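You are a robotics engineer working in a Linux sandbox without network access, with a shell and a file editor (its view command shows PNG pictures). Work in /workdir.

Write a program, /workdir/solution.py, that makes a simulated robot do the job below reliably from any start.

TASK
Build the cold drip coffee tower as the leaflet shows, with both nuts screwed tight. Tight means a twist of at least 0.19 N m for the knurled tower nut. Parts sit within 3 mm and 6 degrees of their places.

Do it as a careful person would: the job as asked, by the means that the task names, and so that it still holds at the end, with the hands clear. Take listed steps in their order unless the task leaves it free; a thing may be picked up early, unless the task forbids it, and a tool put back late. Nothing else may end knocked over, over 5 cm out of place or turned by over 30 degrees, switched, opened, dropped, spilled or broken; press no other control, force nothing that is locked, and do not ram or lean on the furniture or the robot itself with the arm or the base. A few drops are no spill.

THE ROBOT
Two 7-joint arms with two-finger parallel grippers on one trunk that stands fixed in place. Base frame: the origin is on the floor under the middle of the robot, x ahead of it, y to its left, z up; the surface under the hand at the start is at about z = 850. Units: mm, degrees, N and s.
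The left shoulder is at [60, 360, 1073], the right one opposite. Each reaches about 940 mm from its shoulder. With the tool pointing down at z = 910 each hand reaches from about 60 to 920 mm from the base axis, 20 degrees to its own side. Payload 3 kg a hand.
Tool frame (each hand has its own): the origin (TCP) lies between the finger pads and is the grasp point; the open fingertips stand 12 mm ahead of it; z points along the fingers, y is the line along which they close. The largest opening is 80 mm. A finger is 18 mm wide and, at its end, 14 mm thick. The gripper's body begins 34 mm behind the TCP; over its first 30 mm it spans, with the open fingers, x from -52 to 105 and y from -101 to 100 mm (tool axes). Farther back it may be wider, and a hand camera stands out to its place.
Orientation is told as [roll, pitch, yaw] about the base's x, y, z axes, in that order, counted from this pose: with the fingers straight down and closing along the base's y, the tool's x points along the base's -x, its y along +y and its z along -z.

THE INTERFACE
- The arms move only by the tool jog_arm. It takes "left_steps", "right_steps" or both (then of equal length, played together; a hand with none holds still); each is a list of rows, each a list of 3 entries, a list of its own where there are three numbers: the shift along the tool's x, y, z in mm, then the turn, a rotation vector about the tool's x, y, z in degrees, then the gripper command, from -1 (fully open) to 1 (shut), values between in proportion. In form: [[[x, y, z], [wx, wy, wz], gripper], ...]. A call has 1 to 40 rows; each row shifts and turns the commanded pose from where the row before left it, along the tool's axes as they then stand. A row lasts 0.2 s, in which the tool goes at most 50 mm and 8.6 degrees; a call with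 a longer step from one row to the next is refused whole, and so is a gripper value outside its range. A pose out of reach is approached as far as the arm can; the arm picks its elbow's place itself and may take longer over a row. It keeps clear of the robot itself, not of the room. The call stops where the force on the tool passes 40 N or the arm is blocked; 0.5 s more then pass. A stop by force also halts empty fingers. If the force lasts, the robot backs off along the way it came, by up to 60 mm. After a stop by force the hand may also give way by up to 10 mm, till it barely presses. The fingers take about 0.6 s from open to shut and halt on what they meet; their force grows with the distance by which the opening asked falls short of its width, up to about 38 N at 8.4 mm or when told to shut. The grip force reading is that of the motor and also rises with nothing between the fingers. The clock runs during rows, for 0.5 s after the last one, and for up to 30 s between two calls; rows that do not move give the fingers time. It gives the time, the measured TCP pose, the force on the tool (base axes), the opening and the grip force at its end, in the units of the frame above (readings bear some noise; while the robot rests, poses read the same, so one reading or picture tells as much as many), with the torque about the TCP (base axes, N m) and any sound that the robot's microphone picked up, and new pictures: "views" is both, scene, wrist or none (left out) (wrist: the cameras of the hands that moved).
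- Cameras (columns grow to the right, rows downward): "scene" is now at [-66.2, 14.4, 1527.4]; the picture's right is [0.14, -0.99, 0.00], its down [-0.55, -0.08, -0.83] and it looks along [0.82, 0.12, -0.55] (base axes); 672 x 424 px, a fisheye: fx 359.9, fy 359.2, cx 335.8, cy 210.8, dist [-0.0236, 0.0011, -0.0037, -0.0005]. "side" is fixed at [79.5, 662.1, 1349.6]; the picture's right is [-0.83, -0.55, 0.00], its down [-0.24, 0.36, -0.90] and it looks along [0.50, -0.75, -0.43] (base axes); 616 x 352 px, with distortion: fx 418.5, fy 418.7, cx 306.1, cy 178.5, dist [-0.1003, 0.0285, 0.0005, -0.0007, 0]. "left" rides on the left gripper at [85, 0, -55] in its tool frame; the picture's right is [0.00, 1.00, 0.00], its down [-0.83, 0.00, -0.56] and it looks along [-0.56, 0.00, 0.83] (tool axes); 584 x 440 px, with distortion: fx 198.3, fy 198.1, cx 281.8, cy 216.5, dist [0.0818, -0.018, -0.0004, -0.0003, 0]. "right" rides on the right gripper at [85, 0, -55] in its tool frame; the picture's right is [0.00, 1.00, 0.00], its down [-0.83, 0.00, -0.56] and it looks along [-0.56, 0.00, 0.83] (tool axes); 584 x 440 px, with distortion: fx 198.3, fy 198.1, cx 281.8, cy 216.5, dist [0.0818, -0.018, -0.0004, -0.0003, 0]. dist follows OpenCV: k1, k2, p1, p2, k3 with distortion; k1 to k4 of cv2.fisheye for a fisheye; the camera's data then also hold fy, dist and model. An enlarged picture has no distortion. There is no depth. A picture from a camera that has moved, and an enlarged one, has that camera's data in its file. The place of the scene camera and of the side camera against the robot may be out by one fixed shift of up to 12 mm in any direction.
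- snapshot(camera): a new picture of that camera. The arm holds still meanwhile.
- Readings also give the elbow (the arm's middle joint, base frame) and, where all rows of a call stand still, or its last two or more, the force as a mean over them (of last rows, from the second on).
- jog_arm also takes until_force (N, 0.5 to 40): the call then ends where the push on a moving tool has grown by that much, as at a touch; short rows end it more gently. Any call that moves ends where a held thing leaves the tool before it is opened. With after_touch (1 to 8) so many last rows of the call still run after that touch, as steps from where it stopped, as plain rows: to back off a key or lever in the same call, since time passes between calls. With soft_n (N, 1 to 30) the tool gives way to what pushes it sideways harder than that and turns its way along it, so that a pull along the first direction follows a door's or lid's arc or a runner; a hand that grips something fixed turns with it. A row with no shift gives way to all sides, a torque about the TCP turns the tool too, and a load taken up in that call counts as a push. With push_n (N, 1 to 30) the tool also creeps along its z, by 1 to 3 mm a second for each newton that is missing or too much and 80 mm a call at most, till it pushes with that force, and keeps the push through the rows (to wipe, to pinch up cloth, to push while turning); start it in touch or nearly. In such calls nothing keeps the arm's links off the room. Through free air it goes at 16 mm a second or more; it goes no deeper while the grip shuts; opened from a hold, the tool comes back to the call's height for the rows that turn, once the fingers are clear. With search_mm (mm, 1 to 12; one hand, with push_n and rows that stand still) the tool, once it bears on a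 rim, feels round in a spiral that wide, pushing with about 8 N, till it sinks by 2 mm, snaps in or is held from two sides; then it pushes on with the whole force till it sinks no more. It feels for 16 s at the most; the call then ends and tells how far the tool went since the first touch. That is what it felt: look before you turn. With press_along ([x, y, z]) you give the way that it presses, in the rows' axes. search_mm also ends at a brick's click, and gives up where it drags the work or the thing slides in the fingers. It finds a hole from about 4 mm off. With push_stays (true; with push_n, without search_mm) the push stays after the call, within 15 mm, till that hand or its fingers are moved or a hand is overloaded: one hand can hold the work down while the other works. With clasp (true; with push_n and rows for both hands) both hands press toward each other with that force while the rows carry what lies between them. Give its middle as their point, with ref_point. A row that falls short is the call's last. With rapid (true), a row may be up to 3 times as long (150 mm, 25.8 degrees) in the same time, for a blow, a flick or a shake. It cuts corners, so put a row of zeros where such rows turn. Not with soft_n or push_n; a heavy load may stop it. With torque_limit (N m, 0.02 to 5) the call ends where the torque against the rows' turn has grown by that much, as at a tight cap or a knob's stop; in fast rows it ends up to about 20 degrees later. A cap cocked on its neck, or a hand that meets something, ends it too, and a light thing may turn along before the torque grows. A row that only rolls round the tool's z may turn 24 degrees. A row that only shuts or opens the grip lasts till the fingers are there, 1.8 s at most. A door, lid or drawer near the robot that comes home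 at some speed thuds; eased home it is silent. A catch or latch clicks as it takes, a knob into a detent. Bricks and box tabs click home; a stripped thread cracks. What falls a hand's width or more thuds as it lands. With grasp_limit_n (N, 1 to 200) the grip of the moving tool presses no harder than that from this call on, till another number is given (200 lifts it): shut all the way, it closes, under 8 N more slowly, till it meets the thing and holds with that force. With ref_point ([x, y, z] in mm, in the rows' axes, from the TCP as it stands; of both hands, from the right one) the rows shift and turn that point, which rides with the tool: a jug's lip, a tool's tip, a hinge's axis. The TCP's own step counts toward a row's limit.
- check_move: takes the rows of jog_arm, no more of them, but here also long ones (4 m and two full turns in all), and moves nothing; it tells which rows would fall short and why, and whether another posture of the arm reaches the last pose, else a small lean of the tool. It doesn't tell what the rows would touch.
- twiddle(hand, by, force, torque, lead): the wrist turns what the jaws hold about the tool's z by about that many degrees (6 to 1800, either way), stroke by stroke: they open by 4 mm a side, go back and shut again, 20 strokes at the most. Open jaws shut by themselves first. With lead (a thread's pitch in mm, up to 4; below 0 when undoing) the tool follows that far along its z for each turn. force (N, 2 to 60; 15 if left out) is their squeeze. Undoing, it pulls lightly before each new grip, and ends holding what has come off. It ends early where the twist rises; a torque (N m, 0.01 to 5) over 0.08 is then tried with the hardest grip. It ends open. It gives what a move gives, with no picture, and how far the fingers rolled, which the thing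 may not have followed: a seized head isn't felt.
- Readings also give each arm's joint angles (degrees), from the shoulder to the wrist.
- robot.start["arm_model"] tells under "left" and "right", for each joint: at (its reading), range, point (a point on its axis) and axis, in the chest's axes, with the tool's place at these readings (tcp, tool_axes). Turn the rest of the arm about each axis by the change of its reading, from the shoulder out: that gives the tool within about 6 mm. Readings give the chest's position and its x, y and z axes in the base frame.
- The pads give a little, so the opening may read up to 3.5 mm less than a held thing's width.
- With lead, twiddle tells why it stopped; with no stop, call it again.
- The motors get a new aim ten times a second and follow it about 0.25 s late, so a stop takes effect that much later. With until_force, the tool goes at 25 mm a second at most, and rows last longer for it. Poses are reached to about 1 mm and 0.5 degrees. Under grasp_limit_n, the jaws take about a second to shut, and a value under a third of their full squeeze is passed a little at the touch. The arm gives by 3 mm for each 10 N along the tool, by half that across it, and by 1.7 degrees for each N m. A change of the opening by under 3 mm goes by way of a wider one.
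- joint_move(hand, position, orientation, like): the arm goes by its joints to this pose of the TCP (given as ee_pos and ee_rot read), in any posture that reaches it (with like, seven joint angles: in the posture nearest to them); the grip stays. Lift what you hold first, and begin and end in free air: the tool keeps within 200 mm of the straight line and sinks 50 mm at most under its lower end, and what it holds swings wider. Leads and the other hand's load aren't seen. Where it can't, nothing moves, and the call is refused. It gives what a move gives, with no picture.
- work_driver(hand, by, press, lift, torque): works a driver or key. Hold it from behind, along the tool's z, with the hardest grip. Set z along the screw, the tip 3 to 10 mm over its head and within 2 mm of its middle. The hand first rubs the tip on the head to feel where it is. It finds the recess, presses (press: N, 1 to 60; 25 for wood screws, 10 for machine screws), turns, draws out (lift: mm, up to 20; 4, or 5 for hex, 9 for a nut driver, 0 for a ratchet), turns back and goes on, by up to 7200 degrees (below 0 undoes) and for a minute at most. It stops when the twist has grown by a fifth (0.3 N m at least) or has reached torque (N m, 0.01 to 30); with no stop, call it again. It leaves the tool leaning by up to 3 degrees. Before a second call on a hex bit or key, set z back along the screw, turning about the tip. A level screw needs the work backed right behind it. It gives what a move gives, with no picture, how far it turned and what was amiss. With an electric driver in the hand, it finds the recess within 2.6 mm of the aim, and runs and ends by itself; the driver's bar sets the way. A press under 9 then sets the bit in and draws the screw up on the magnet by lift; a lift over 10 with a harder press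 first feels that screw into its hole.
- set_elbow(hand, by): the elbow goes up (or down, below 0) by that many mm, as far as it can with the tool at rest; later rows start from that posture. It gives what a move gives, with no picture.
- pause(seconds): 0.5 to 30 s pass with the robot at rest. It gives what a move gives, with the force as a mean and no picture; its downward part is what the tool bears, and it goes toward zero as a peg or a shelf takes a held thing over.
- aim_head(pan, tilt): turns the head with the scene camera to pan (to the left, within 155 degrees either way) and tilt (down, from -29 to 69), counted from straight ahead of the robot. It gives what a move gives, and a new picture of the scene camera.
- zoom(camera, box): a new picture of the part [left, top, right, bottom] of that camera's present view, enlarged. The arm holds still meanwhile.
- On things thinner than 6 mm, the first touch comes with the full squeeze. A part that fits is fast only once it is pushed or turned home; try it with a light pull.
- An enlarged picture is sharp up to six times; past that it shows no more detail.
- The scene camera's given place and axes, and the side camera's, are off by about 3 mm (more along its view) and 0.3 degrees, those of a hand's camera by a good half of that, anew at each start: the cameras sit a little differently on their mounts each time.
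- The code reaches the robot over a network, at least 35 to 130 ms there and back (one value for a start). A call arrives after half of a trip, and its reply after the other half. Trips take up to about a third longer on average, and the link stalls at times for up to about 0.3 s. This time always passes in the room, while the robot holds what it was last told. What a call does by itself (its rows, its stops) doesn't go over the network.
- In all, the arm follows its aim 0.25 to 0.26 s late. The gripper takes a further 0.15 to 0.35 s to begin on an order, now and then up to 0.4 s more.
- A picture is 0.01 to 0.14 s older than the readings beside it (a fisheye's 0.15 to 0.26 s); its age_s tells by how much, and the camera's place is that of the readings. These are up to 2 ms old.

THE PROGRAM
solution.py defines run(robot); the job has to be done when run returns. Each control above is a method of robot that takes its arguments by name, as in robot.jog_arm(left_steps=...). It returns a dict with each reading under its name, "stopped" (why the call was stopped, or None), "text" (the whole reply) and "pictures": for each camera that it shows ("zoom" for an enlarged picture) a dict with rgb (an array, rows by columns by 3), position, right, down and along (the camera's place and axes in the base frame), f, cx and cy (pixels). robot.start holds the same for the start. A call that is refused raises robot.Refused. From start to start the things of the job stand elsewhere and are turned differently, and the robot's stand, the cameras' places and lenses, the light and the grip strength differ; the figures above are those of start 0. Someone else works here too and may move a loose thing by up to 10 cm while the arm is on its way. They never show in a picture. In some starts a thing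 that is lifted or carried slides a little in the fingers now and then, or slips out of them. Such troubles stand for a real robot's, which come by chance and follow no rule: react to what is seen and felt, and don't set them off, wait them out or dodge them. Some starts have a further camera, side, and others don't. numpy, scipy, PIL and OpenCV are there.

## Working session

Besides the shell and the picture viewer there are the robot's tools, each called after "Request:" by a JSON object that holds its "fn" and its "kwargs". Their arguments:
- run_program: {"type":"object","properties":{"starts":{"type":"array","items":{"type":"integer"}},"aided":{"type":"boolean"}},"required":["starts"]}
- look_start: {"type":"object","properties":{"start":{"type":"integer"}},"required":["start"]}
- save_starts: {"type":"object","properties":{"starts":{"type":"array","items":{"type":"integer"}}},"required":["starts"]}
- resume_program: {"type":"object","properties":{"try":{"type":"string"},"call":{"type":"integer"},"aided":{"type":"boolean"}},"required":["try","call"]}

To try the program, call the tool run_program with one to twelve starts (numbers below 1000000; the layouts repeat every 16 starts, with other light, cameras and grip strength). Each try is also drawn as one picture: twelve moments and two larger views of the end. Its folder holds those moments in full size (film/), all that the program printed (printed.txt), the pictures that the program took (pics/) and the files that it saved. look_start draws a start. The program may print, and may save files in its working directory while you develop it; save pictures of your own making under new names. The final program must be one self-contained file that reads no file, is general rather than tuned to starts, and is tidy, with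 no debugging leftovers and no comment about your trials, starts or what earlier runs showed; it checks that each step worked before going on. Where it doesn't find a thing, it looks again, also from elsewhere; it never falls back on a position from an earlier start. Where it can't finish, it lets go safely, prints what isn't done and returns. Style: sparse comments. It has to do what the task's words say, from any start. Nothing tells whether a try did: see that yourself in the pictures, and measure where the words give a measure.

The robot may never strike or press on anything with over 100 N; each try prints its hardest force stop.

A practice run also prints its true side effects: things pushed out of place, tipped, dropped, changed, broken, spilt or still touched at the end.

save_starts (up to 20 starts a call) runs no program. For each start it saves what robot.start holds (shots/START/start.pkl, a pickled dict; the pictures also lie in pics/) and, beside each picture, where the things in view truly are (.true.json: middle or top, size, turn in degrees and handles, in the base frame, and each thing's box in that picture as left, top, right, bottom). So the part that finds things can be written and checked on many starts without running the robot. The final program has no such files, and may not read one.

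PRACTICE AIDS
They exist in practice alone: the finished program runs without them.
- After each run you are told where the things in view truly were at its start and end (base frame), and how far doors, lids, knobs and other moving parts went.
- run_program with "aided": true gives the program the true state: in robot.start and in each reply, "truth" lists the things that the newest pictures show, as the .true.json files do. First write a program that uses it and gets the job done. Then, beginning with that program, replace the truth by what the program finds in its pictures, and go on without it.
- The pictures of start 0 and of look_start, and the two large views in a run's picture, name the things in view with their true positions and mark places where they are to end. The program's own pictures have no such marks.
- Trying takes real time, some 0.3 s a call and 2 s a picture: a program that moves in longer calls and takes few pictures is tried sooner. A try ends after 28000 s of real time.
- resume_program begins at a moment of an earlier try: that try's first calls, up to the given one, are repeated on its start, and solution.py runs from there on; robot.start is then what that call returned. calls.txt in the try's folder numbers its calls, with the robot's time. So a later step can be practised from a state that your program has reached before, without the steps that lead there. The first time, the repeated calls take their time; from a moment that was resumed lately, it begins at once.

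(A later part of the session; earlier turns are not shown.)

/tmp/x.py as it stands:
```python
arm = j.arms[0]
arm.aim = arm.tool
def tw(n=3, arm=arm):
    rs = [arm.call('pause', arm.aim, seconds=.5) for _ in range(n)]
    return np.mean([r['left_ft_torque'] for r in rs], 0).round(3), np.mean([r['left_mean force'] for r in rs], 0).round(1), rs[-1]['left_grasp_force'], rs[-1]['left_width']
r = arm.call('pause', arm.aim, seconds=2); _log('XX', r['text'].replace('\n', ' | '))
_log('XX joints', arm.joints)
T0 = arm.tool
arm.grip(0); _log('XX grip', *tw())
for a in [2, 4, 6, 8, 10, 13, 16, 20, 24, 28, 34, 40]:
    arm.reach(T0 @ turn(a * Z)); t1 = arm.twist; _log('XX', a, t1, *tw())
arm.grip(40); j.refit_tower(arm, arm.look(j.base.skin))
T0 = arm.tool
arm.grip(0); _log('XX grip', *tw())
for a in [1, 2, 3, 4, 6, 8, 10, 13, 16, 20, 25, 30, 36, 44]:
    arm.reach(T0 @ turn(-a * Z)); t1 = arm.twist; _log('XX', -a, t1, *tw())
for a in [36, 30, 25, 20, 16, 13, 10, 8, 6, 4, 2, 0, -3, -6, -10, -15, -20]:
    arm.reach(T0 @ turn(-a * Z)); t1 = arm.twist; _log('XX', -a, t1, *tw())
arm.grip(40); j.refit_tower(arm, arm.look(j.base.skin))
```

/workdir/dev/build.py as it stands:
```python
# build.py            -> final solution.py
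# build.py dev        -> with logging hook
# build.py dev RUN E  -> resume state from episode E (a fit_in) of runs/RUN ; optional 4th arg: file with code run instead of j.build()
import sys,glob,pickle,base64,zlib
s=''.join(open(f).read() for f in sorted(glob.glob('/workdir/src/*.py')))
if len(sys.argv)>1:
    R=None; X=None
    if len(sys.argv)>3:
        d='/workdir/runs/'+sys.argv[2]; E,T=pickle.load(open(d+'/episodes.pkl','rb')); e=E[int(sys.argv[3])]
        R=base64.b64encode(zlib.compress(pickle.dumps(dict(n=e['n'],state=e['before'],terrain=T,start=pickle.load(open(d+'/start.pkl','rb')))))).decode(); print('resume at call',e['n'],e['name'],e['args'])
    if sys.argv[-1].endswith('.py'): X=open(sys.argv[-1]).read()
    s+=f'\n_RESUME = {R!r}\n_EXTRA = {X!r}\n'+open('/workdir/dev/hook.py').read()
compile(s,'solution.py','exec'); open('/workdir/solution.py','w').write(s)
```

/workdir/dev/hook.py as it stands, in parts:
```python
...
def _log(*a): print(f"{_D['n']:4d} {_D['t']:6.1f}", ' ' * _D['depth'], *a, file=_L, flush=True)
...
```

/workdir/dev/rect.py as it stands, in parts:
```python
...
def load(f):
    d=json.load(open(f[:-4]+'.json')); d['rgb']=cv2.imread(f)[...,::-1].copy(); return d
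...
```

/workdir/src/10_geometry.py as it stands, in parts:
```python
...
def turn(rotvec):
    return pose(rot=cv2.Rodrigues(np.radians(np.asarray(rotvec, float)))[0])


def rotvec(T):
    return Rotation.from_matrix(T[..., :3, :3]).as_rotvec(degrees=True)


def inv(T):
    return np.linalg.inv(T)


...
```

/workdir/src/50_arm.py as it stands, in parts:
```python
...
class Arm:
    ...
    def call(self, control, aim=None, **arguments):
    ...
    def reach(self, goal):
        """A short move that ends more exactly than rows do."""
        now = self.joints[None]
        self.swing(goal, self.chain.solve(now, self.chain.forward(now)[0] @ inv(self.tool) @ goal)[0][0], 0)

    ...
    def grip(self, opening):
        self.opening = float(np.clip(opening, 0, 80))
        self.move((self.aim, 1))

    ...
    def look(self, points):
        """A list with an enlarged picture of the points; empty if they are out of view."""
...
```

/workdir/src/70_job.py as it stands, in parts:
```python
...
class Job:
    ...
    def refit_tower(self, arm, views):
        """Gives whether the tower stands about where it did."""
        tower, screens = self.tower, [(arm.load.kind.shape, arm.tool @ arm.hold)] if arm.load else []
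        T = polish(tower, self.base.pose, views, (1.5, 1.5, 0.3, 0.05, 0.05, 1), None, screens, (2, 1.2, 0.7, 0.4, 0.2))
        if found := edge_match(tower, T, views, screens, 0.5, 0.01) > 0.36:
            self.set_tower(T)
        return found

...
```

```bash
cd /workdir; python3 dev/build.py dev 020_start7 175 /tmp/x.py
```

```text
resume at call 499 refit_tower ['left', [152]]
```

Request:
{"fn": "resume_program", "kwargs": {"try": "020_start7", "call": 499, "aided": true}}

```text
start 7: the program ran to its end; ended at 1006 s after 185 calls; force stops 0; side effects: none; picture: runs/021_start7/film.png
truly, at the start (base frame, mm): tower base middle [612.0, 26.0, 979.0], turned -86.0 degrees; glass carafe middle [868.0, -90.0, 886.0], turned 142.0 degrees; carafe funnel middle [616.0, -154.0, 866.0], turned 61.0 degrees; brass column middle [695.0, 340.0, 908.0], turned -90.0 degrees; brass column middle [695.0, 290.0, 908.0], turned -90.0 degrees; brass column middle [695.0, 240.0, 908.0], turned -90.0 degrees; brass column middle [695.0, 190.0, 908.0], turned -90.0 degrees; dark shelf middle [615.0, 265.0, 873.0], turned -90.0 degrees; pale shelf middle [525.0, 265.0, 873.0], turned -90.0 degrees; grounds glass middle [499.0, 41.0, 886.0], turned 139.0 degrees; filter disc middle [419.0, -13.0, 874.0], turned -147.0 degrees; drip spreader middle [483.0, -195.0, 866.0], turned -135.0 degrees; drip valve middle [527.0, -286.0, 882.0], turned 150.0 degrees; tank bung middle [806.0, 178.0, 856.0], turned -140.0 degrees; water tank middle [705.0, -288.0, 904.0], turned -36.0 degrees; tank lid middle [764.0, -9.0, 863.0], turned -140.0 degrees
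truly, at the end (base frame, mm): tower base middle [612.0, 25.0, 979.0], turned -87.0 degrees; glass carafe middle [611.0, 25.0, 910.0], turned 130.0 degrees; carafe funnel middle [612.0, 25.0, 947.0], turned 48.0 degrees; brass column middle [609.0, 87.0, 1034.0], turned -118.0 degrees; brass column middle [615.0, -37.0, 1034.0], turned -118.0 degrees; brass column middle [615.0, -37.0, 924.0], turned -28.0 degrees; brass column middle [610.0, 87.0, 924.0], turned -100.0 degrees; dark shelf middle [612.0, 26.0, 979.0], turned -87.0 degrees; pale shelf middle [612.0, 25.0, 1089.0], turned -88.0 degrees; grounds glass middle [612.0, 25.0, 1010.0], turned 142.0 degrees; filter disc middle [613.0, 25.0, 1012.0], turned -129.0 degrees; drip spreader middle [612.0, 25.0, 1047.0], turned -132.0 degrees; drip valve middle [527.0, -286.0, 882.0], turned 150.0 degrees; tank bung middle [806.0, 178.0, 856.0], turned -140.0 degrees; water tank middle [705.0, -288.0, 904.0], turned -36.0 degrees; tank lid middle [764.0, -9.0, 863.0], turned -140.0 degrees
built 11 calls 684 t 1005 pics 2 cpu 2 real 1035 mem ['126', '108']
```

```bash
cd /workdir; d=$(ls -d runs/021*); grep -E "XX|< refit" $d/log.txt | sed -E 's/ +/ /g' | cut -c1-900
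```

```text
 500 807.1 XX t: 807.1 | left_ee_pos: [614.6, -37.0, 1110.7] | left_ee_rot: [0.0, 0.0, -126.3] | left_ft_force: [0.1, 0.4, -0.2] | left_mean force: [0.04, 0.16, -0.13] | left_ft_torque: [-0.01, -0.03, 0.0] | left_width: 40.3 | left_grasp_force: 0.1 | left_joint angles: [16.5, 25.3, 24.6, 80.3, -10.5, 76.7, -84.9] | left_elbow: [243.9, 270.0, 1328.1] | right_ee_pos: [359.9, -480.0, 1289.8] | right_ee_rot: [0.1, -0.1, -0.1] | right_ft_force: [0.9, 0.2, 0.0] | right_mean force: [-0.01, 0.03, -0.13] | right_ft_torque: [0.01, 0.01, -0.03] | right_width: 24.7 | right_grasp_force: 0.0 | right_joint angles: [-20.7, -39.3, -0.7, 122.6, -0.4, 96.7, -21.2] | right_elbow: [-66.8, -313.3, 1369.6] | chest position: [0.0, 0.1, 1073.1] | chest axes: [[1.0, 0.0, 0.0], [0.0, 1.0, 0.0], [0.0, 0.0, 1.0]] | head pan, tilt: [-17.4, 50.3]
 500 807.1 XX joints [ 16.5 25.3 24.6 80.3 -10.5 76.7 -84.9]
 504 811.8 XX grip [-0.02 -0.01 0.01] [-0.1 0.2 0.2] 21.2 25.2
 508 816.1 XX 2 0.23 [0.03 0.03 0.1 ] [-0.1 0. 0.1] 20.7 25.3
 512 820.4 XX 4 0.22 [ 0.01 -0.01 0.08] [0.3 0.2 0.4] 21.4 25.6
 516 824.7 XX 6 0.19 [-0.03 0.01 0.09] [-0.2 -0.3 0.3] 21.0 25.4
 520 829.0 XX 8 0.12 [-0.06 -0. 0.07] [-0. 0.2 0.2] 21.2 25.8
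 524 833.2 XX 10 0.15 [0.03 0.02 0.05] [-0.2 -0.1 0.2] 21.0 25.8
 528 837.5 XX 13 0.09 [0.03 0.02 0.04] [-0.5 -0.2 0.2] 21.7 25.6
 532 841.8 XX 16 0.07 [0.04 0.03 0.05] [-0.3 -0.4 0.2] 20.9 25.4
 536 846.3 XX 20 0.09 [-0.01 -0.01 0.07] [0.9 0. 0.2] 21.1 25.3
 540 850.6 XX 24 0.09 [ 0. -0.02 0.05] [0.4 0. 0.2] 21.2 25.4
 544 855.0 XX 28 0.18 [0. 0.01 0.08] [-1.4 -0.2 0.1] 20.7 25.0
 548 859.4 XX 34 0.13 [-0.03 -0.03 0.03] [ 0.8 -0. 0.2] 20.9 25.1
 552 863.8 XX 40 0.14 [0.07 0. 0.1 ] [0.3 0.1 0.2] 21.0 25.2
 554 864.8 < refit_tower 0.1s True d[-0.44 -1.38 0.16] r[-0.03 -0.02 -0.85] [612. 24.8 849.6] lean 0.1 yaw -87.7
 558 869.7 XX grip [ 0. -0.01 0.03] [ 0.1 -0.1 0.2] 21.5 25.1
 562 874.0 XX -1 -0.1 [-0.01 -0.01 -0.02] [ 0.3 -0.1 0.3] 20.9 25.1
 566 878.3 XX -2 -0.05 [ 0.01 0.01 -0.02] [-0.1 0. 0.2] 20.9 25.0
 570 882.6 XX -3 -0.09 [ 0.04 0.01 -0.05] [0. 0.1 0.2] 21.4 25.0
 574 886.9 XX -4 -0.1 [ 0.02 0.03 -0.03] [ 0. -0. 0.2] 21.0 25.0
 578 891.2 XX -6 -0.07 [ 0.01 0.01 -0.04] [0. 0.1 0.3] 21.1 25.1
 582 895.6 XX -8 -0.12 [ 0.02 0. -0.06] [-0.1 0. 0.1] 20.8 25.0
 586 899.8 XX -10 -0.11 [ 0.06 0. -0.05] [-0. 0.1 0. ] 21.0 25.2
 590 904.2 XX -13 -0.15 [-0.03 -0. -0.07] [0. 0. 0.2] 21.3 25.1
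 594 908.5 XX -16 -0.16 [ 0.05 0.01 -0.04] [0.1 0.1 0.2] 20.9 25.1
 598 912.9 XX -20 -0.15 [ 0.01 0.02 -0.06] [-0.3 0.1 0.1] 20.4 25.0
 602 917.3 XX -25 -0.17 [-0.07 -0.01 -0.08] [-0.8 -0.1 0.3] 20.8 25.3
 606 921.7 XX -30 -0.07 [-0.03 0. -0.03] [-0.2 -0.3 0.2] 21.0 25.3
 610 926.0 XX -36 -0.04 [-0.01 -0.02 -0.03] [-0. 0.1 0. ] 21.3 25.3
 614 930.4 XX -44 -0.04 [-0.03 0.02 -0.03] [ 0. -0. 0.2] 21.0 25.3
 618 934.9 XX -36 0.04 [-0.01 -0.03 0. ] [-0.2 -0.2 -0. ] 20.6 25.3
 622 939.3 XX -30 0.12 [-0. -0.01 0.06] [0.3 3. 0.2] 21.0 25.2
 626 943.6 XX -25 0.07 [ 0.04 -0. 0.1 ] [-0. 0.1 0.2] 21.5 24.9
 630 948.0 XX -20 0.17 [ 0.01 -0.01 0.09] [-0.1 -0.2 -0. ] 21.4 25.0
 634 952.3 XX -16 0.15 [ 0.03 -0.01 0.08] [1. 0.3 0.3] 20.7 25.0
 638 956.6 XX -13 0.13 [-0.04 -0.03 0.04] [-1.3 -0.4 -0. ] 21.2 24.8
 642 961.0 XX -10 0.17 [ 0.01 -0. 0.1 ] [-0.4 -0.6 0.2] 21.3 25.2
 646 965.2 XX -8 0.18 [-0.01 -0.01 0.1 ] [ 0.1 -0. 0.1] 20.8 25.0
 650 969.6 XX -6 0.2 [-0.06 -0. 0.09] [0. 0.1 0.1] 21.2 25.1
 654 973.9 XX -4 0.15 [-0.02 -0.01 0.08] [-0.1 -0.2 0.4] 21.4 25.1
 658 978.2 XX -2 0.15 [0.02 0. 0.09] [ 0.3 -0.1 0.2] 21.7 25.6
 662 982.4 XX 0 0.19 [ 0.05 -0.02 0.06] [-0.1 0.2 0.1] 20.9 25.6
 666 986.7 XX 3 0.13 [ 0.04 -0.01 0.07] [-0.1 0. 0.3] 20.8 25.9
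 670 991.0 XX 6 0.12 [-0.01 0.01 0.05] [0.1 0.2 0.1] 21.0 25.9
 674 995.4 XX 10 0.07 [ 0.07 -0.03 0.01] [-0.2 0.1 0. ] 20.9 25.1
 678 999.8 XX 15 0.08 [-0.01 -0. -0.01] [0.2 0.2 0.1] 21.3 25.2
 682 1004.1 XX 20 0.13 [-0.03 -0. 0.06] [ 0.2 -0.1 0.2] 21.0 24.9
 684 1005.4 < refit_tower 0.1s True d[-0.12 0.22 -0.09] r[-0.04 0.01 0.04] [611.9 25.1 849.5] lean 0.1 yaw -87.7
```

```bash
cd /workdir
cat > /tmp/g.py <<'EOF'
import pickle,glob,numpy as np
for d in sorted(glob.glob('/workdir/runs/0[12][09]_start*')):
    try: E,_=pickle.load(open(d+'/episodes.pkl','rb'))
    except Exception as e: continue
    o=[]
    for e in E:
        if e['name']=='insert':
            s=e['args'][0]; o.append(f"{s[0]}{e['before']['readings'][s+'_grasp_force']:.0f}")
    print(d[-11:],*o)
EOF
python3 /tmp/g.py; cat dev/off.py; top -bn1 | head -12
```

```text
/010_start0 r38
/019_start1 l43 l43 l43 l43 l43 r43 r43 r42 l43 l43 l43 l43 r43 l43 l44 r43 r43
/019_start2
/019_start3 l42 r43 r43 l43 l43 r43 r42 r43 r42 l43 l43 r43 l43 r43 l43 r43 r43
/019_start4 l27 r27 l28 l28 l27 l27 l27 r27 l27 l27 r27 r27 l26 l27 l27 l27 r27 r27
/019_start5 r29 l29 r29 r29 l29 r29 r30
/019_start6 l44 r44 l44 l44 l44 r44 r44 r44 l44 l44 l44 l44 l44 r44 r44 r44 r45 r44
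020_start10 l26 r26 r26 l26 l26 r25 r26 r24 l26 l26 l26 l26 l26 l26 l26 r26 r26
020_start11 r26 r27 l27 l27 l27 r28 r27 r27 l27 l27 l27 l27 l27 l27 l27 l27 r27 r27
/020_start5 r29 r29 r29 r29 l29 r29 r29 l29 l29 l29 r29 r29 l30 r29 l30 r29 l29
/020_start7 r21 r21 r22 l21 l20 l21 l21 l21 l21 l21 l20 l21 l21 l21 r20 l21 r21 r21
/020_start8 r36 r32 r36 l36 l37 l36 r36 l36 r36 l36 l36 l36 l35 l36 r36 l36 l36 r36 r36
/020_start9 r37 r37 r37 l38 l37 r37 l37 r36 l38 l38 l37 l37 l37 r37 l37 r37 r37
import glob,pickle,time,sys
for f in sorted(glob.glob('/workdir/src/*.py')): exec(compile(open(f).read(),f,'exec'))
def cam_of(p): return pose(p['position'],Rotation.from_matrix(np.transpose([p['right'],p['down'],p['along']])).as_matrix())
def mkview(l,cast=(0,0)):
    p=l['pic']; return View(cv2.imdecode(p['rgb'],1),l['tool']@CAMERA_MOUNT,p['f'],(p['cx'],p['cy']),l['tool'],80,cast)
def survey(s):
    d=pickle.load(open(f'/workdir/data/c{s}.pkl','rb')); V=[]; d['cast']={}
    for h in('left','right'):
        v=[top_view([mkview(l) for l in d['log'] if l['hand']==h and l['tag']==f'survey{k}'],850) for k in range(3)]
        d['cast'][h]=c=counter_cast(v)
        for x in v: x.cast=c
        V+=v
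    return d,V
SH={'tower base':BASE,'glass carafe':CARAFE,'carafe funnel':FUNNEL,'brass column':COLUMN,'dark shelf':DARK_SHELF,'pale shelf':PALE_SHELF,'grounds glass':GLASS,'filter disc':FILTER,'drip spreader':SPREADER,'drip valve':VALVE,'tank bung':BUNG,'water tank':TANK,'tank lid':LID}
def truth_pose(t): return shift(t['centre'][0],t['centre'][1],t['foot_top_z'][0])@turn([0,0,t['yaw']])@(shift(0,7.5) if 'valve' in t['name'] else np.eye(4))
def draw(view,items,crop=None,size=300,gain=1.5,step=2):
    im=np.clip(view.rgb*float(gain),0,255).astype('B')
    if crop is None: k=size/im.shape[1]; o=np.zeros(2); hh=int(im.shape[0]*k)
    else:
        r=crop[1]*view.scale(crop[0]); o=view.project(crop[0])-r; k=size/2/r; hh=size
    im=cv2.warpAffine(im,np.array([[k,0,-o[0]*k],[0,k,-o[1]*k]]),(size,hh),flags=cv2.INTER_CUBIC)
    for sh,T in items:
        L=Outline(sh,T,view,step)
        for p,s in zip((L.uv-o)*k,L.support()): cv2.circle(im,(int(p[0]*8),int(p[1]*8)),7,(0,255,0) if s>.3 else (255,0,0),-1,cv2.LINE_AA,3)
    return im
def grid(ims,cols,out='/workdir/pics/s.png'):
    h=max(i.shape[0] for i in ims); w=max(i.shape[1] for i in ims); W=np.zeros((-(-len(ims)//cols)*h,cols*w,3),'B')
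    for k,i in enumerate(ims): W[k//cols*h:k//cols*h+i.shape[0],k%cols*w:k%cols*w+i.shape[1]]=i
    cv2.imwrite(out,W[...,::-1])
np.set_printoptions(suppress=True,linewidth=200,precision=2)
LAY=(0,1,2,3,4,5,6,7,8,9,10,12,13)
def cached(s):
    V,t=pickle.load(open(f'/tmp/v{s}.pkl','rb')); return [View(v[0].astype('f'),*v[1:]) for v in V],t
PAL=dict(black=(0,0,0),steel=(0,0,255),cream=(255,255,255),glass=(0,255,0),walnut=(120,60,20),beech=(255,160,120),brass=(255,220,0),red=(255,0,0),tray=(0,160,200))
def tones_pic(v):
    im=np.full(v.rgb.shape,128,'B')
    for t,c in PAL.items(): im[v.tones[t]>0]=c
    return im
def seen_in(name,minscale=1.4,maxtilt=0):
    cal=pickle.load(open('/workdir/data/cal.pkl','rb')); G=[]
    for s in LAY:
        d=pickle.load(open(f'/workdir/data/c{s}.pkl','rb'))
        for t in [t for t in d['truth'] if t['name']==name and t['tilt']<=maxtilt][:1]:
            T=truth_pose(t); V=[]
            for l in d['log']:
                p=l['pic']; C=l['tool']@CAMERA_MOUNT; C=nudged(C,C,cal[s,l['hand']]); v=View(None,C,p['f'],(p['cx'],p['cy']),l['tool'],80,(0,0))
                uv=v.project(apply(T,SH[name].skin))
                if (uv>0).all() and (uv<(584,443)).all() and v.scale(T[:3,3])>minscale: v.rgb=cv2.imdecode(p['rgb'],1); V.append(v)
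            if V: G.append(dict(V=V,T=T))
    return G
class Fake:
    class Refused(Exception): pass
class Rec:
    def __init__(s,run):
        s.d=d=glob.glob(f'/workdir/runs/{run}')[0]; s.E,s.T=pickle.load(open(d+'/episodes.pkl','rb')); s.start=pickle.load(open(d+'/start.pkl','rb'))
        s.V=[v for f in sorted(glob.glob(d+'/views*.pkl')) for v in pickle.load(open(f,'rb'))]
    def view(s,i): v=s.V[i]; w=View(cv2.imdecode(v[0],1),*v[1:7]); w.truth=v[7]; w.id=i; return w
    def views(s,e): e=s.E[e]; return [s.view(i) for i in [i for a in e['args'] if isinstance(a,list) for i in a]+list(range(e['v0'],e['v1']))]
    def job(s,e,when='before'):
        r=Fake(); r.start=s.start; j=Job(r); st=s.E[e][when]; j.arms[0].readings.update(st['readings'])
        j.parts=[Part(KINDS[n],**d) for n,d in st['parts']]; j.base=j.parts[0] if j.parts else None
        j.built={STEPS[k]:j.parts[p] for k,p in st['built'].items()}
        for a,d in zip(j.arms,st['arms']): vars(a).update(d); a.load=None if d['load'] is None else j.parts[d['load']]
        if s.T: j.terrain=Terrain.__new__(Terrain); vars(j.terrain).update(s.T)
        return j
def setq(arm,q):
    T=arm.chain.forward(q[None])[0][0]; arm.readings.update({arm.side+'_joint angles':q,arm.side+'_ee_pos':T[:3,3],arm.side+'_ee_rot':Rotation.from_matrix((T@DOWN)[:3,:3]).as_euler('xyz',True)})
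top - 17:45:55 up  4:55,  0 users,  load average: 0.07, 0.03, 0.00
Tasks: 80 total, 1 running, 79 sleep, 0 d-sleep, 0 stopped, 0 zombie
%Cpu(s):  2.4 us,  2.4 sy,  0.0 ni, 95.2 id,  0.0 wa,  0.0 hi,  0.0 si,  0.0 st 
MiB Mem :   3984.8 total,   3680.8 free,    330.8 used,    194.6 buff/cache     
MiB Swap:      0.0 total,      0.0 free,      0.0 used.   3654.0 avail Mem 

  PID USER      PR  NI    VIRT    RES    SHR S  %CPU  %MEM     TIME+ COMMAND
  466 root      20   0       0      0      0 I   5.0   0.0   1:01.33 kdamond.0
  496 root      20   0   31116  13908   5548 S   5.0   0.3   2:00.67 python3.13
    1 root      10 -10   65712  13632  10096 S   0.0   0.3   1:08.23 process_a+
    2 root      20   0       0      0      0 S   0.0   0.0   0:00.00 kthreadd
    3 root      20   0       0      0      0 S   0.0   0.0   0:00.00 pool_work+
```

```bash
cd /workdir; cat > /tmp/x.py <<'EOF'
arm = j.arms[0]
arm.aim = arm.tool
T0 = arm.tool
for step, lim in ((20, 0.34), (20, 0.28), (8, 0.28), (8, 0.24), (8, 0.21)):
    arm.grip(0)
    r = arm.call('jog_arm', left_steps=[[[0, 0, 0], [0, 0, step], 1]] * (80 // step), torque_limit=lim)
    _log('XX', step, lim, r['stopped'], rotvec(inv(T0) @ arm.tool).round(1), arm.twist, arm.width)
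    arm.grip(36); arm.reach(T0)
j.refit_tower(arm, arm.look(j.base.skin))
T1 = T0 @ turn(40 * Z); arm.reach(T1)
arm.grip(0)
for a in range(5, 66, 5):
    arm.reach(T1 @ turn(-a * Z)); _log('XX', -a, arm.twist, arm.width)
arm.grip(40)
EOF
python3 dev/build.py dev 020_start7 175 /tmp/x.py
```

```text
resume at call 499 refit_tower ['left', [152]]
```

Request:
{"fn": "resume_program", "kwargs": {"try": "020_start7", "call": 499}}

```text
start 7: the program ran to its end; ended at 859 s after 37 calls; force stops 0; side effects: none; picture: runs/022_start7/film.png
truly, at the start (base frame, mm): tower base middle [612.0, 26.0, 979.0], turned -86.0 degrees; glass carafe middle [868.0, -90.0, 886.0], turned 142.0 degrees; carafe funnel middle [616.0, -154.0, 866.0], turned 61.0 degrees; brass column middle [695.0, 340.0, 908.0], turned -90.0 degrees; brass column middle [695.0, 290.0, 908.0], turned -90.0 degrees; brass column middle [695.0, 240.0, 908.0], turned -90.0 degrees; brass column middle [695.0, 190.0, 908.0], turned -90.0 degrees; dark shelf middle [615.0, 265.0, 873.0], turned -90.0 degrees; pale shelf middle [525.0, 265.0, 873.0], turned -90.0 degrees; grounds glass middle [499.0, 41.0, 886.0], turned 139.0 degrees; filter disc middle [419.0, -13.0, 874.0], turned -147.0 degrees; drip spreader middle [483.0, -195.0, 866.0], turned -135.0 degrees; drip valve middle [527.0, -286.0, 882.0], turned 150.0 degrees; tank bung middle [806.0, 178.0, 856.0], turned -140.0 degrees; water tank middle [705.0, -288.0, 904.0], turned -36.0 degrees; tank lid middle [764.0, -9.0, 863.0], turned -140.0 degrees
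truly, at the end (base frame, mm): tower base middle [609.0, 22.0, 979.0], turned -86.0 degrees; glass carafe middle [608.0, 23.0, 910.0], turned 131.0 degrees; carafe funnel middle [609.0, 22.0, 947.0], turned 50.0 degrees; brass column middle [605.0, 84.0, 1034.0], turned -116.0 degrees; brass column middle [613.0, -40.0, 1034.0], turned -116.0 degrees; brass column middle [613.0, -39.0, 924.0], turned -26.0 degrees; brass column middle [605.0, 84.0, 924.0], turned -99.0 degrees; dark shelf middle [609.0, 23.0, 979.0], turned -86.0 degrees; pale shelf middle [609.0, 22.0, 1089.0], turned -86.0 degrees; grounds glass middle [609.0, 23.0, 1010.0], turned 143.0 degrees; filter disc middle [610.0, 22.0, 1012.0], turned -128.0 degrees; drip spreader middle [610.0, 22.0, 1047.0], turned -131.0 degrees; drip valve middle [527.0, -286.0, 882.0], turned 150.0 degrees; tank bung middle [806.0, 178.0, 856.0], turned -140.0 degrees; water tank middle [705.0, -288.0, 904.0], turned -36.0 degrees; tank lid middle [764.0, -9.0, 863.0], turned -140.0 degrees
built 11 calls 536 t 859 pics 1 cpu 1 real 202 mem ['126', '108']
```

```bash
cd /workdir; d=$(ls -d runs/022*); grep -E "XX|< refit" $d/log.txt | sed -E 's/ +/ /g' | cut -c1-300; echo; grep -n -E "> fit_in|!" runs/020_start8/log.txt | sed -E 's/ +/ /g' | head -20
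```

```text
 501 807.8 XX 20 0.34 None [ 0.1 -0.2 79.8] 0.04 25.7
 505 814.9 XX 20 0.28 None [ 0.1 -0.1 79.8] 0.22 25.5
 509 823.5 XX 8 0.28 None [ 0.1 -0.2 79.9] 0.13 25.6
 513 832.1 XX 8 0.24 stopped in row 10 (left hand): the torque grew by the amount asked; the commanded pose is now the measured one [-0.1 0.1 65.6] -0.03 25.1
 517 839.3 XX 8 0.21 stopped in row 5 (left hand): the torque grew by the amount asked; the commanded pose is now the measured one [ 0. 0. 29.] 0.04 25.0
 520 842.1 < refit_tower 0.1s True d[-1.33 -2.41 -0.03] r[-0.01 -0.02 -1.04] [611.1 23.8 849.4] lean 0.1 yaw -87.9
 523 846.3 XX -5 -0.16 24.9
 524 847.3 XX -10 -0.13 24.9
 525 848.2 XX -15 -0.15 25.1
 526 849.2 XX -20 -0.21 25.4
 527 850.1 XX -25 -0.09 25.4
 528 851.1 XX -30 -0.05 25.4
 529 852.2 XX -35 -0.06 25.4
 530 853.2 XX -40 -0.08 25.1
 531 854.1 XX -45 -0.17 25.1
 532 855.1 XX -50 -0.17 25.0
 533 856.0 XX -55 -0.12 25.3
 534 857.0 XX -60 -0.12 25.6
 535 857.9 XX -65 -0.14 25.6

89: 76 73.6 > fit_in E6 ('step', 0, 'carafe')
150: 107 150.6 > fit_in E20 ('step', 1, 'funnel')
209: 136 191.8 > fit_in E34 ('step', 2, 'column')
298: 191 259.4 > fit_in E50 ('step', 3, 'column')
550: 405 449.3 ! insert Trouble('the column does not go onto its seat')
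552: 406 450.7 ! fit_in Trouble('the column does not go onto its seat')
555: 406 450.7 > fit_in E70 ('step', 3, 'column')
652: 479 511.7 > fit_in E82 ('step', 4, 'dark shelf')
731: 528 561.9 > fit_in E96 ('step', 5, 'grounds glass')
792: 559 605.3 > fit_in E110 ('step', 6, 'filter')
857: 594 649.8 > fit_in E124 ('step', 7, 'spreader')
915: 622 686.4 > fit_in E138 ('step', 8, 'column')
983: 660 728.4 > fit_in E152 ('step', 9, 'column')
1049: 696 765.5 > fit_in E166 ('step', 10, 'pale shelf')
1109: 726 797.3 > fit_in E180 ('step', 11, 'nut')
1191: 767 1016.9 > fit_in E198 ('step', 12, 'nut')
1273: 808 1221.8 > fit_in E216 ('step', 13, 'valve')
1307: 822 1255.6 > fit_in E225 ('step', 13, 'valve')
1384: 878 1308.9 > fit_in E235 ('step', 13, 'valve')
1457: 919 1374.5 > fit_in E250 ('step', 13, 'valve')
```

```bash
cd /workdir; grep -n -E "draw_near" runs/019_start2/log.txt | head -3; n=$(grep -m1 "> draw_near" runs/019_start2/log.txt | awk '{print $1}'); W=170 dev/lg 019_start2 $n $((n+22)) | grep "^ [0-9]* [0-9.]* \." 
```

```text
86:  73   80.2  > draw_near E6
99:  80  123.8   ! draw_near Trouble('the hand met something on its way to the base')
102:  80  123.8  > draw_near E10
 74 112.5 . joint l 0 [503.4 261.3 1249.5] [-11.9 -13.7 33.1] F [0.4 0.0 -0.2] T [0.0 0.01 -0.02] w 80.1 
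 75 114.6 . joint l 0 [359.8 480.4 1290.3] [-0.1 -0.3 -0.1] F [-0.2 0.5 -0.2] T [0.01 0.02 -0.03] w 80.1 
 76 117.4 . joint r 0 [631.9 -83.3 1257.9] [0.0 0.1 18.8] F [0.0 -1.1 0.1] T [-0.02 -0.01 0.06] w 80.2 
 77 119.0 . joint r 0 [713.1 -43.8 967.5] [0.1 0.2 18.8] F [0.2 0.5 -0.3] T [0.01 -0.05 -0.01] w 80.2 
 79 122.3 . jog_a r 12 {'uf': 4} [712.8 -44.2 929.6] [0.2 -0.5 18.3] F [0.0 -0.5 -0.6] T [0.0 -0.01 0.01] w 80.2 
 80 123.8 . jog_a r 4 [712.7 -45.2 961.1] [0.0 0.7 18.9] F [0.0 0.2 -0.2] T [0.01 0.02 0.01] w 80.2 
```

```bash
cd /workdir; dev/mv 020_start8 191 275 | cut -c1-130
```

```text
191 jog_a r 13 [617.3 -32.7 1228.2] [-0.7 75.9 -62.3] F [-0.2 1.0 -0.3] w 24.2 
191 < refit_tower True d[0.2 -0.02 -0.21] r[-0.01 0.04 -0.03] [617.1 30.1 849.2] lean 0.1 yaw -91.7
191 > inspect E48 right ('step' 2 'column') ('part' 10 'column') [76]
191 < inspect True [61.6 -0.1 24.1] lean 0.1 yaw -0.0 TE [-0.3 0.5 0.7] tilt 0 yaw 28.0
191 < choose_grip left part [745.7 340.1 858.2] lean 0.0 yaw 0.0 grasp [-2.5 0.7 90.5] lean 120.0 yaw 165.0 tool [743.2 340.8 948.
192 joint r 0 [537.7 -265.9 1257.3] [25.5 23.2 -22.1] F [0.1 0.3 -0.1] w 24.2 
193 joint r 0 [359.5 -480.4 1290.1] [0.0 0.0 0.0] F [-0.9 -0.7 -0.2] w 24.2 
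194 joint l 0 [546.1 360.0 1266.4] [-23.6 -41.4 -27.5] F [0.2 -0.6 0.1] w 80.2 
195 joint l 0 [675.5 344.5 1193.3] [-27.2 -70.4 -13.8] F [0.0 0.7 0.1] w 80.2 
196 joint l 0 [676.7 358.3 988.6] [0.4 -59.9 -15.2] F [-0.2 -0.8 0.3] w 80.2 
197 < observe True d[-0.32 -0.59 -0.15] r[-0. -0.01 -0.] [745.3 339.6 858.] lean 0.0 yaw 0.0 TE [-0.4 0.5 -0.] tilt 0 yaw -90.0
198 jog_a l 12 uf4 [712.8 346.9 966.3] [0.3 -59.8 -15.2] F [0.3 0.1 -0.1] w 29.8 
199 < observe True d[-0.18 -0.01 -0.03] r[-0.01 -0.06 -0.] [745.2 339.5 858.] lean 0.0 yaw 0.0 TE [-0.1 0.4 0.] tilt 0 yaw -90.0
200 jog_a l 10 uf4 [743.1 339.7 948.6] [0.3 -59.8 -15.2] F [0.5 0.0 -0.6] w 29.8 
201 jog_a l 1 [743.1 339.9 948.6] [0.3 -59.8 -15.2] F [0.8 -1.3 -0.4] w 13.7 
202 jog_a l 8 [742.3 339.5 1065.0] [0.4 -59.8 -15.3] F [0.9 -0.6 -0.7] w 13.7 
203 joint l 0 [680.5 140.1 1258.2] [2.4 -66.1 -64.4] F [-0.4 -0.3 -0.7] w 13.7 
204 joint l 0 [618.9 93.5 1226.6] [-0.6 -59.7 -76.1] F [0.1 1.1 -0.9] w 13.7 
205 < refit_hold d[-0.13 -0.13 0.26] r[0.05 -0.14 -0.02] TE [-0.1 0.7 -2.] tilt 0 yaw -150.0
206 < refit_tower True d[-0.47 0.8 0.08] r[-0.01 -0.01 0.05] [616.6 30.9 849.3] lean 0.1 yaw -91.6
207 joint l 0 [619.1 94.5 1226.4] [-0.6 -59.7 -76.0] F [-0.2 -0.1 -1.1] w 13.7 
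208 jog_a l 1 uf5 [619.3 94.4 1207.2] [-0.5 -59.7 -76.1] F [0.4 -0.4 -0.6] w 13.7 
211 < refit_hold d[-0.01 0.03 0.02] r[-0.06 -0.02 0.02] TE [0.5 0.8 -2.6] tilt 0 yaw -150.0
211 < refit_tower True d[0.48 -0.66 -0.02] r[-0.01 -0.02 0.01] [617.1 30.2 849.3] lean 0.1 yaw -91.6
212 pause r 0 [360.1 -480.2 1290.1] [-0.1 0.1 0.0] F [0.7 -0.3 -0.4] w 24.2 
213 joint l 0 [619.4 93.5 1199.5] [-0.7 -59.7 -75.9] F [-0.2 0.2 -1.2] w 13.7 
214 joint l 0 [619.3 93.7 1197.7] [-0.6 -59.7 -76.0] F [-0.8 0.7 -1.1] w 13.7 
215 joint l 0 [619.5 93.6 1196.4] [-0.6 -59.7 -76.0] F [-0.2 -0.2 -0.8] w 13.7 
216 joint l 0 [619.6 93.6 1194.0] [-0.6 -59.7 -76.0] F [-0.4 0.4 -0.5] w 13.7 
217 joint l 0 [619.6 93.8 1188.8] [-0.5 -59.7 -76.0] F [0.7 -0.7 -0.9] w 13.7 
218 joint l 0 [618.5 94.0 1173.1] [-0.4 -59.6 -76.2] F [0.1 0.3 -1.1] w 13.7 
219 joint l 0 [618.9 94.0 1157.5] [-0.4 -59.7 -76.1] F [0.7 0.9 -1.3] w 13.7 
220 joint l 0 [619.0 93.7 1140.8] [-0.6 -59.7 -76.0] F [0.4 1.1 -0.6] w 13.7 
221 joint l 0 [619.0 93.7 1125.2] [-0.5 -59.7 -76.1] F [-0.4 1.6 -0.8] w 13.7 
222 joint l 0 [618.7 93.9 1109.2] [-0.5 -59.7 -76.1] F [-0.3 0.2 -0.9] w 13.7 
223 joint l 0 [618.6 94.0 1093.3] [-0.5 -59.7 -76.1] F [0.0 0.5 -0.8] w 13.7 
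224 joint l 0 [619.0 94.1 1077.2] [-0.5 -59.7 -76.0] F [0.1 -0.3 -0.1] w 13.7 
225 joint l 0 [618.8 94.1 1061.3] [-0.5 -59.7 -76.0] F [-0.4 -0.5 -0.7] w 13.7 
226 joint l 0 [618.7 93.9 1044.8] [-0.5 -59.7 -76.1] F [-0.6 0.6 -1.1] w 13.7 
227 joint l 0 [619.0 94.1 1029.0] [-0.5 -59.7 -76.0] F [0.1 -0.1 -0.5] w 13.7 
228 joint l 0 [619.0 94.1 1013.6] [-0.6 -59.7 -76.0] F [0.3 0.2 -0.9] w 13.7 
229 joint l 0 [619.0 94.3 996.7] [-0.6 -59.7 -76.0] F [0.0 0.3 -1.0] w 13.7 
230 joint l 0 [619.2 94.3 981.1] [-0.5 -59.7 -76.0] F [-1.1 1.7 -0.5] w 13.7 
231 joint l 0 [619.1 94.2 967.2] [-0.5 -59.7 -76.1] F [-0.8 0.7 2.5] w 13.7 
232 joint l 0 [619.0 94.3 967.2] [-0.4 -59.8 -76.1] F [-1.3 1.2 6.5] w 13.7 
233 joint l 0 [618.8 94.0 980.2] [-0.6 -59.6 -76.0] F [0.2 0.7 -1.8] w 13.7 
234 joint l 0 [618.9 94.1 997.3] [-0.6 -59.6 -76.0] F [0.2 0.4 -1.3] w 13.7 
235 joint l 0 [618.8 93.9 1014.7] [-0.5 -59.7 -76.1] F [0.3 0.5 -0.9] w 13.7 
236 joint l 0 [618.8 93.9 1031.9] [-0.5 -59.7 -76.1] F [0.0 0.8 -0.5] w 13.7 
237 joint l 0 [618.8 94.1 1048.5] [-0.5 -59.7 -76.1] F [-0.5 0.1 -1.3] w 13.7 
238 joint l 0 [618.9 93.8 1065.6] [-0.6 -59.7 -76.0] F [-0.7 0.6 -0.5] w 13.7 
239 joint l 0 [619.0 94.2 1082.4] [-0.5 -59.7 -76.1] F [0.1 -0.1 -0.9] w 13.7 
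240 joint l 0 [619.1 94.2 1099.5] [-0.6 -59.7 -76.0] F [0.1 0.0 -1.0] w 13.7 
241 joint l 0 [618.9 94.0 1116.3] [-0.6 -59.7 -76.0] F [0.8 -0.5 -0.9] w 13.7 
242 joint l 0 [618.9 94.1 1132.7] [-0.6 -59.7 -76.0] F [0.5 -0.2 -1.3] w 13.7 
243 joint l 0 [618.9 93.9 1149.9] [-0.6 -59.7 -76.0] F [-0.8 0.2 -0.4] w 13.7 
244 joint l 0 [619.1 93.8 1166.6] [-0.6 -59.7 -76.0] F [-0.2 -0.3 -0.9] w 13.7 
245 joint l 0 [619.4 93.7 1184.6] [-0.5 -59.7 -76.1] F [-0.7 0.7 -1.2] w 13.7 
246 joint l 0 [619.3 93.8 1200.6] [-0.6 -59.6 -76.0] F [-0.7 0.7 0.4] w 13.7 
247 joint l 0 [619.4 94.3 1207.3] [-0.5 -59.7 -76.1] F [0.2 -0.1 -1.1] w 13.7 
250 < refit_hold d[0.06 0.01 -0.21] r[-0.03 0.1 0.01] TE [-0.6 -0.3 -2.7] tilt 0 yaw -150.0
250 < refit_tower True d[0.2 0.43 -0.04] r[-0.01 -0.01 -0.02] [617.3 30.7 849.2] lean 0.1 yaw -91.6
251 pause r 0 [360.1 -480.2 1290.1] [-0.1 0.1 0.0] F [-0.4 -0.1 -0.2] w 24.2 
252 joint l 0 [620.0 95.3 1199.5] [-0.6 -59.7 -75.9] F [0.0 0.3 -0.2] w 13.7 
253 joint l 0 [619.8 95.0 1197.2] [-0.7 -59.7 -76.0] F [-0.3 -1.0 -0.6] w 13.7 
254 joint l 0 [620.0 94.8 1196.3] [-0.6 -59.7 -76.0] F [-0.2 0.1 -0.8] w 13.7 
255 joint l 0 [619.9 94.7 1193.7] [-0.6 -59.7 -76.0] F [-0.5 -1.0 -0.2] w 13.7 
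256 joint l 0 [619.8 94.5 1188.9] [-0.6 -59.7 -76.0] F [0.1 0.5 -0.7] w 13.7 
257 joint l 0 [619.9 94.4 1172.9] [-0.6 -59.7 -76.0] F [-0.3 0.4 -0.4] w 13.7 
258 joint l 0 [619.6 94.3 1157.0] [-0.5 -59.7 -76.1] F [-0.2 0.0 -1.7] w 13.7 
259 joint l 0 [619.5 94.4 1140.2] [-0.6 -59.7 -76.0] F [-1.1 0.7 -0.6] w 13.7 
260 joint l 0 [619.5 94.6 1125.0] [-0.7 -59.7 -76.0] F [-1.3 -0.1 -0.8] w 13.7 
261 joint l 0 [619.6 94.7 1108.5] [-0.6 -59.6 -76.0] F [-1.1 -0.1 -1.0] w 13.7 
262 joint l 0 [619.5 94.7 1092.7] [-0.6 -59.7 -76.0] F [-2.2 0.2 -1.5] w 13.7 
263 joint l 0 [619.2 94.6 1077.7] [-0.5 -59.7 -76.1] F [-2.1 -0.4 -0.2] w 13.7 
264 joint l 0 [619.4 94.7 1060.4] [-0.5 -59.7 -76.1] F [-1.2 0.4 -1.2] w 13.7 
265 joint l 0 [619.6 94.4 1044.8] [-0.5 -59.7 -76.1] F [-1.9 0.6 -1.2] w 13.7 
266 joint l 0 [619.3 94.7 1029.5] [-0.5 -59.7 -76.0] F [-2.4 0.5 0.1] w 13.7 
267 joint l 0 [619.3 94.5 1013.6] [-0.5 -59.7 -76.0] F [-2.7 1.6 0.0] w 13.7 
268 joint l 0 [619.5 94.6 997.4] [-0.5 -59.7 -76.1] F [-2.0 0.3 -0.3] w 13.7 
269 joint l 0 [619.6 94.6 981.2] [-0.5 -59.7 -76.2] F [-3.6 1.1 -0.6] w 13.7 
270 joint l 0 [619.4 94.8 967.1] [-0.4 -59.8 -76.2] F [-4.5 -0.4 0.7] w 13.7 
271 joint l 0 [619.4 94.8 967.1] [-0.4 -59.8 -76.3] F [-5.9 0.6 5.6] w 13.7 
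272 joint l 0 [619.6 94.6 980.8] [-0.5 -59.7 -76.1] F [-0.7 0.3 -0.5] w 13.7 
273 joint l 0 [619.5 94.8 998.5] [-0.5 -59.6 -76.0] F [0.4 -0.2 -0.8] w 13.7 
274 joint l 0 [619.5 94.5 1015.1] [-0.5 -59.7 -76.1] F [0.7 1.3 -1.2] w 13.7 
275 joint l 0 [619.5 94.5 1031.3] [-0.6 -59.7 -76.0] F [0.1 -0.8 -0.2] w 13.7 
```

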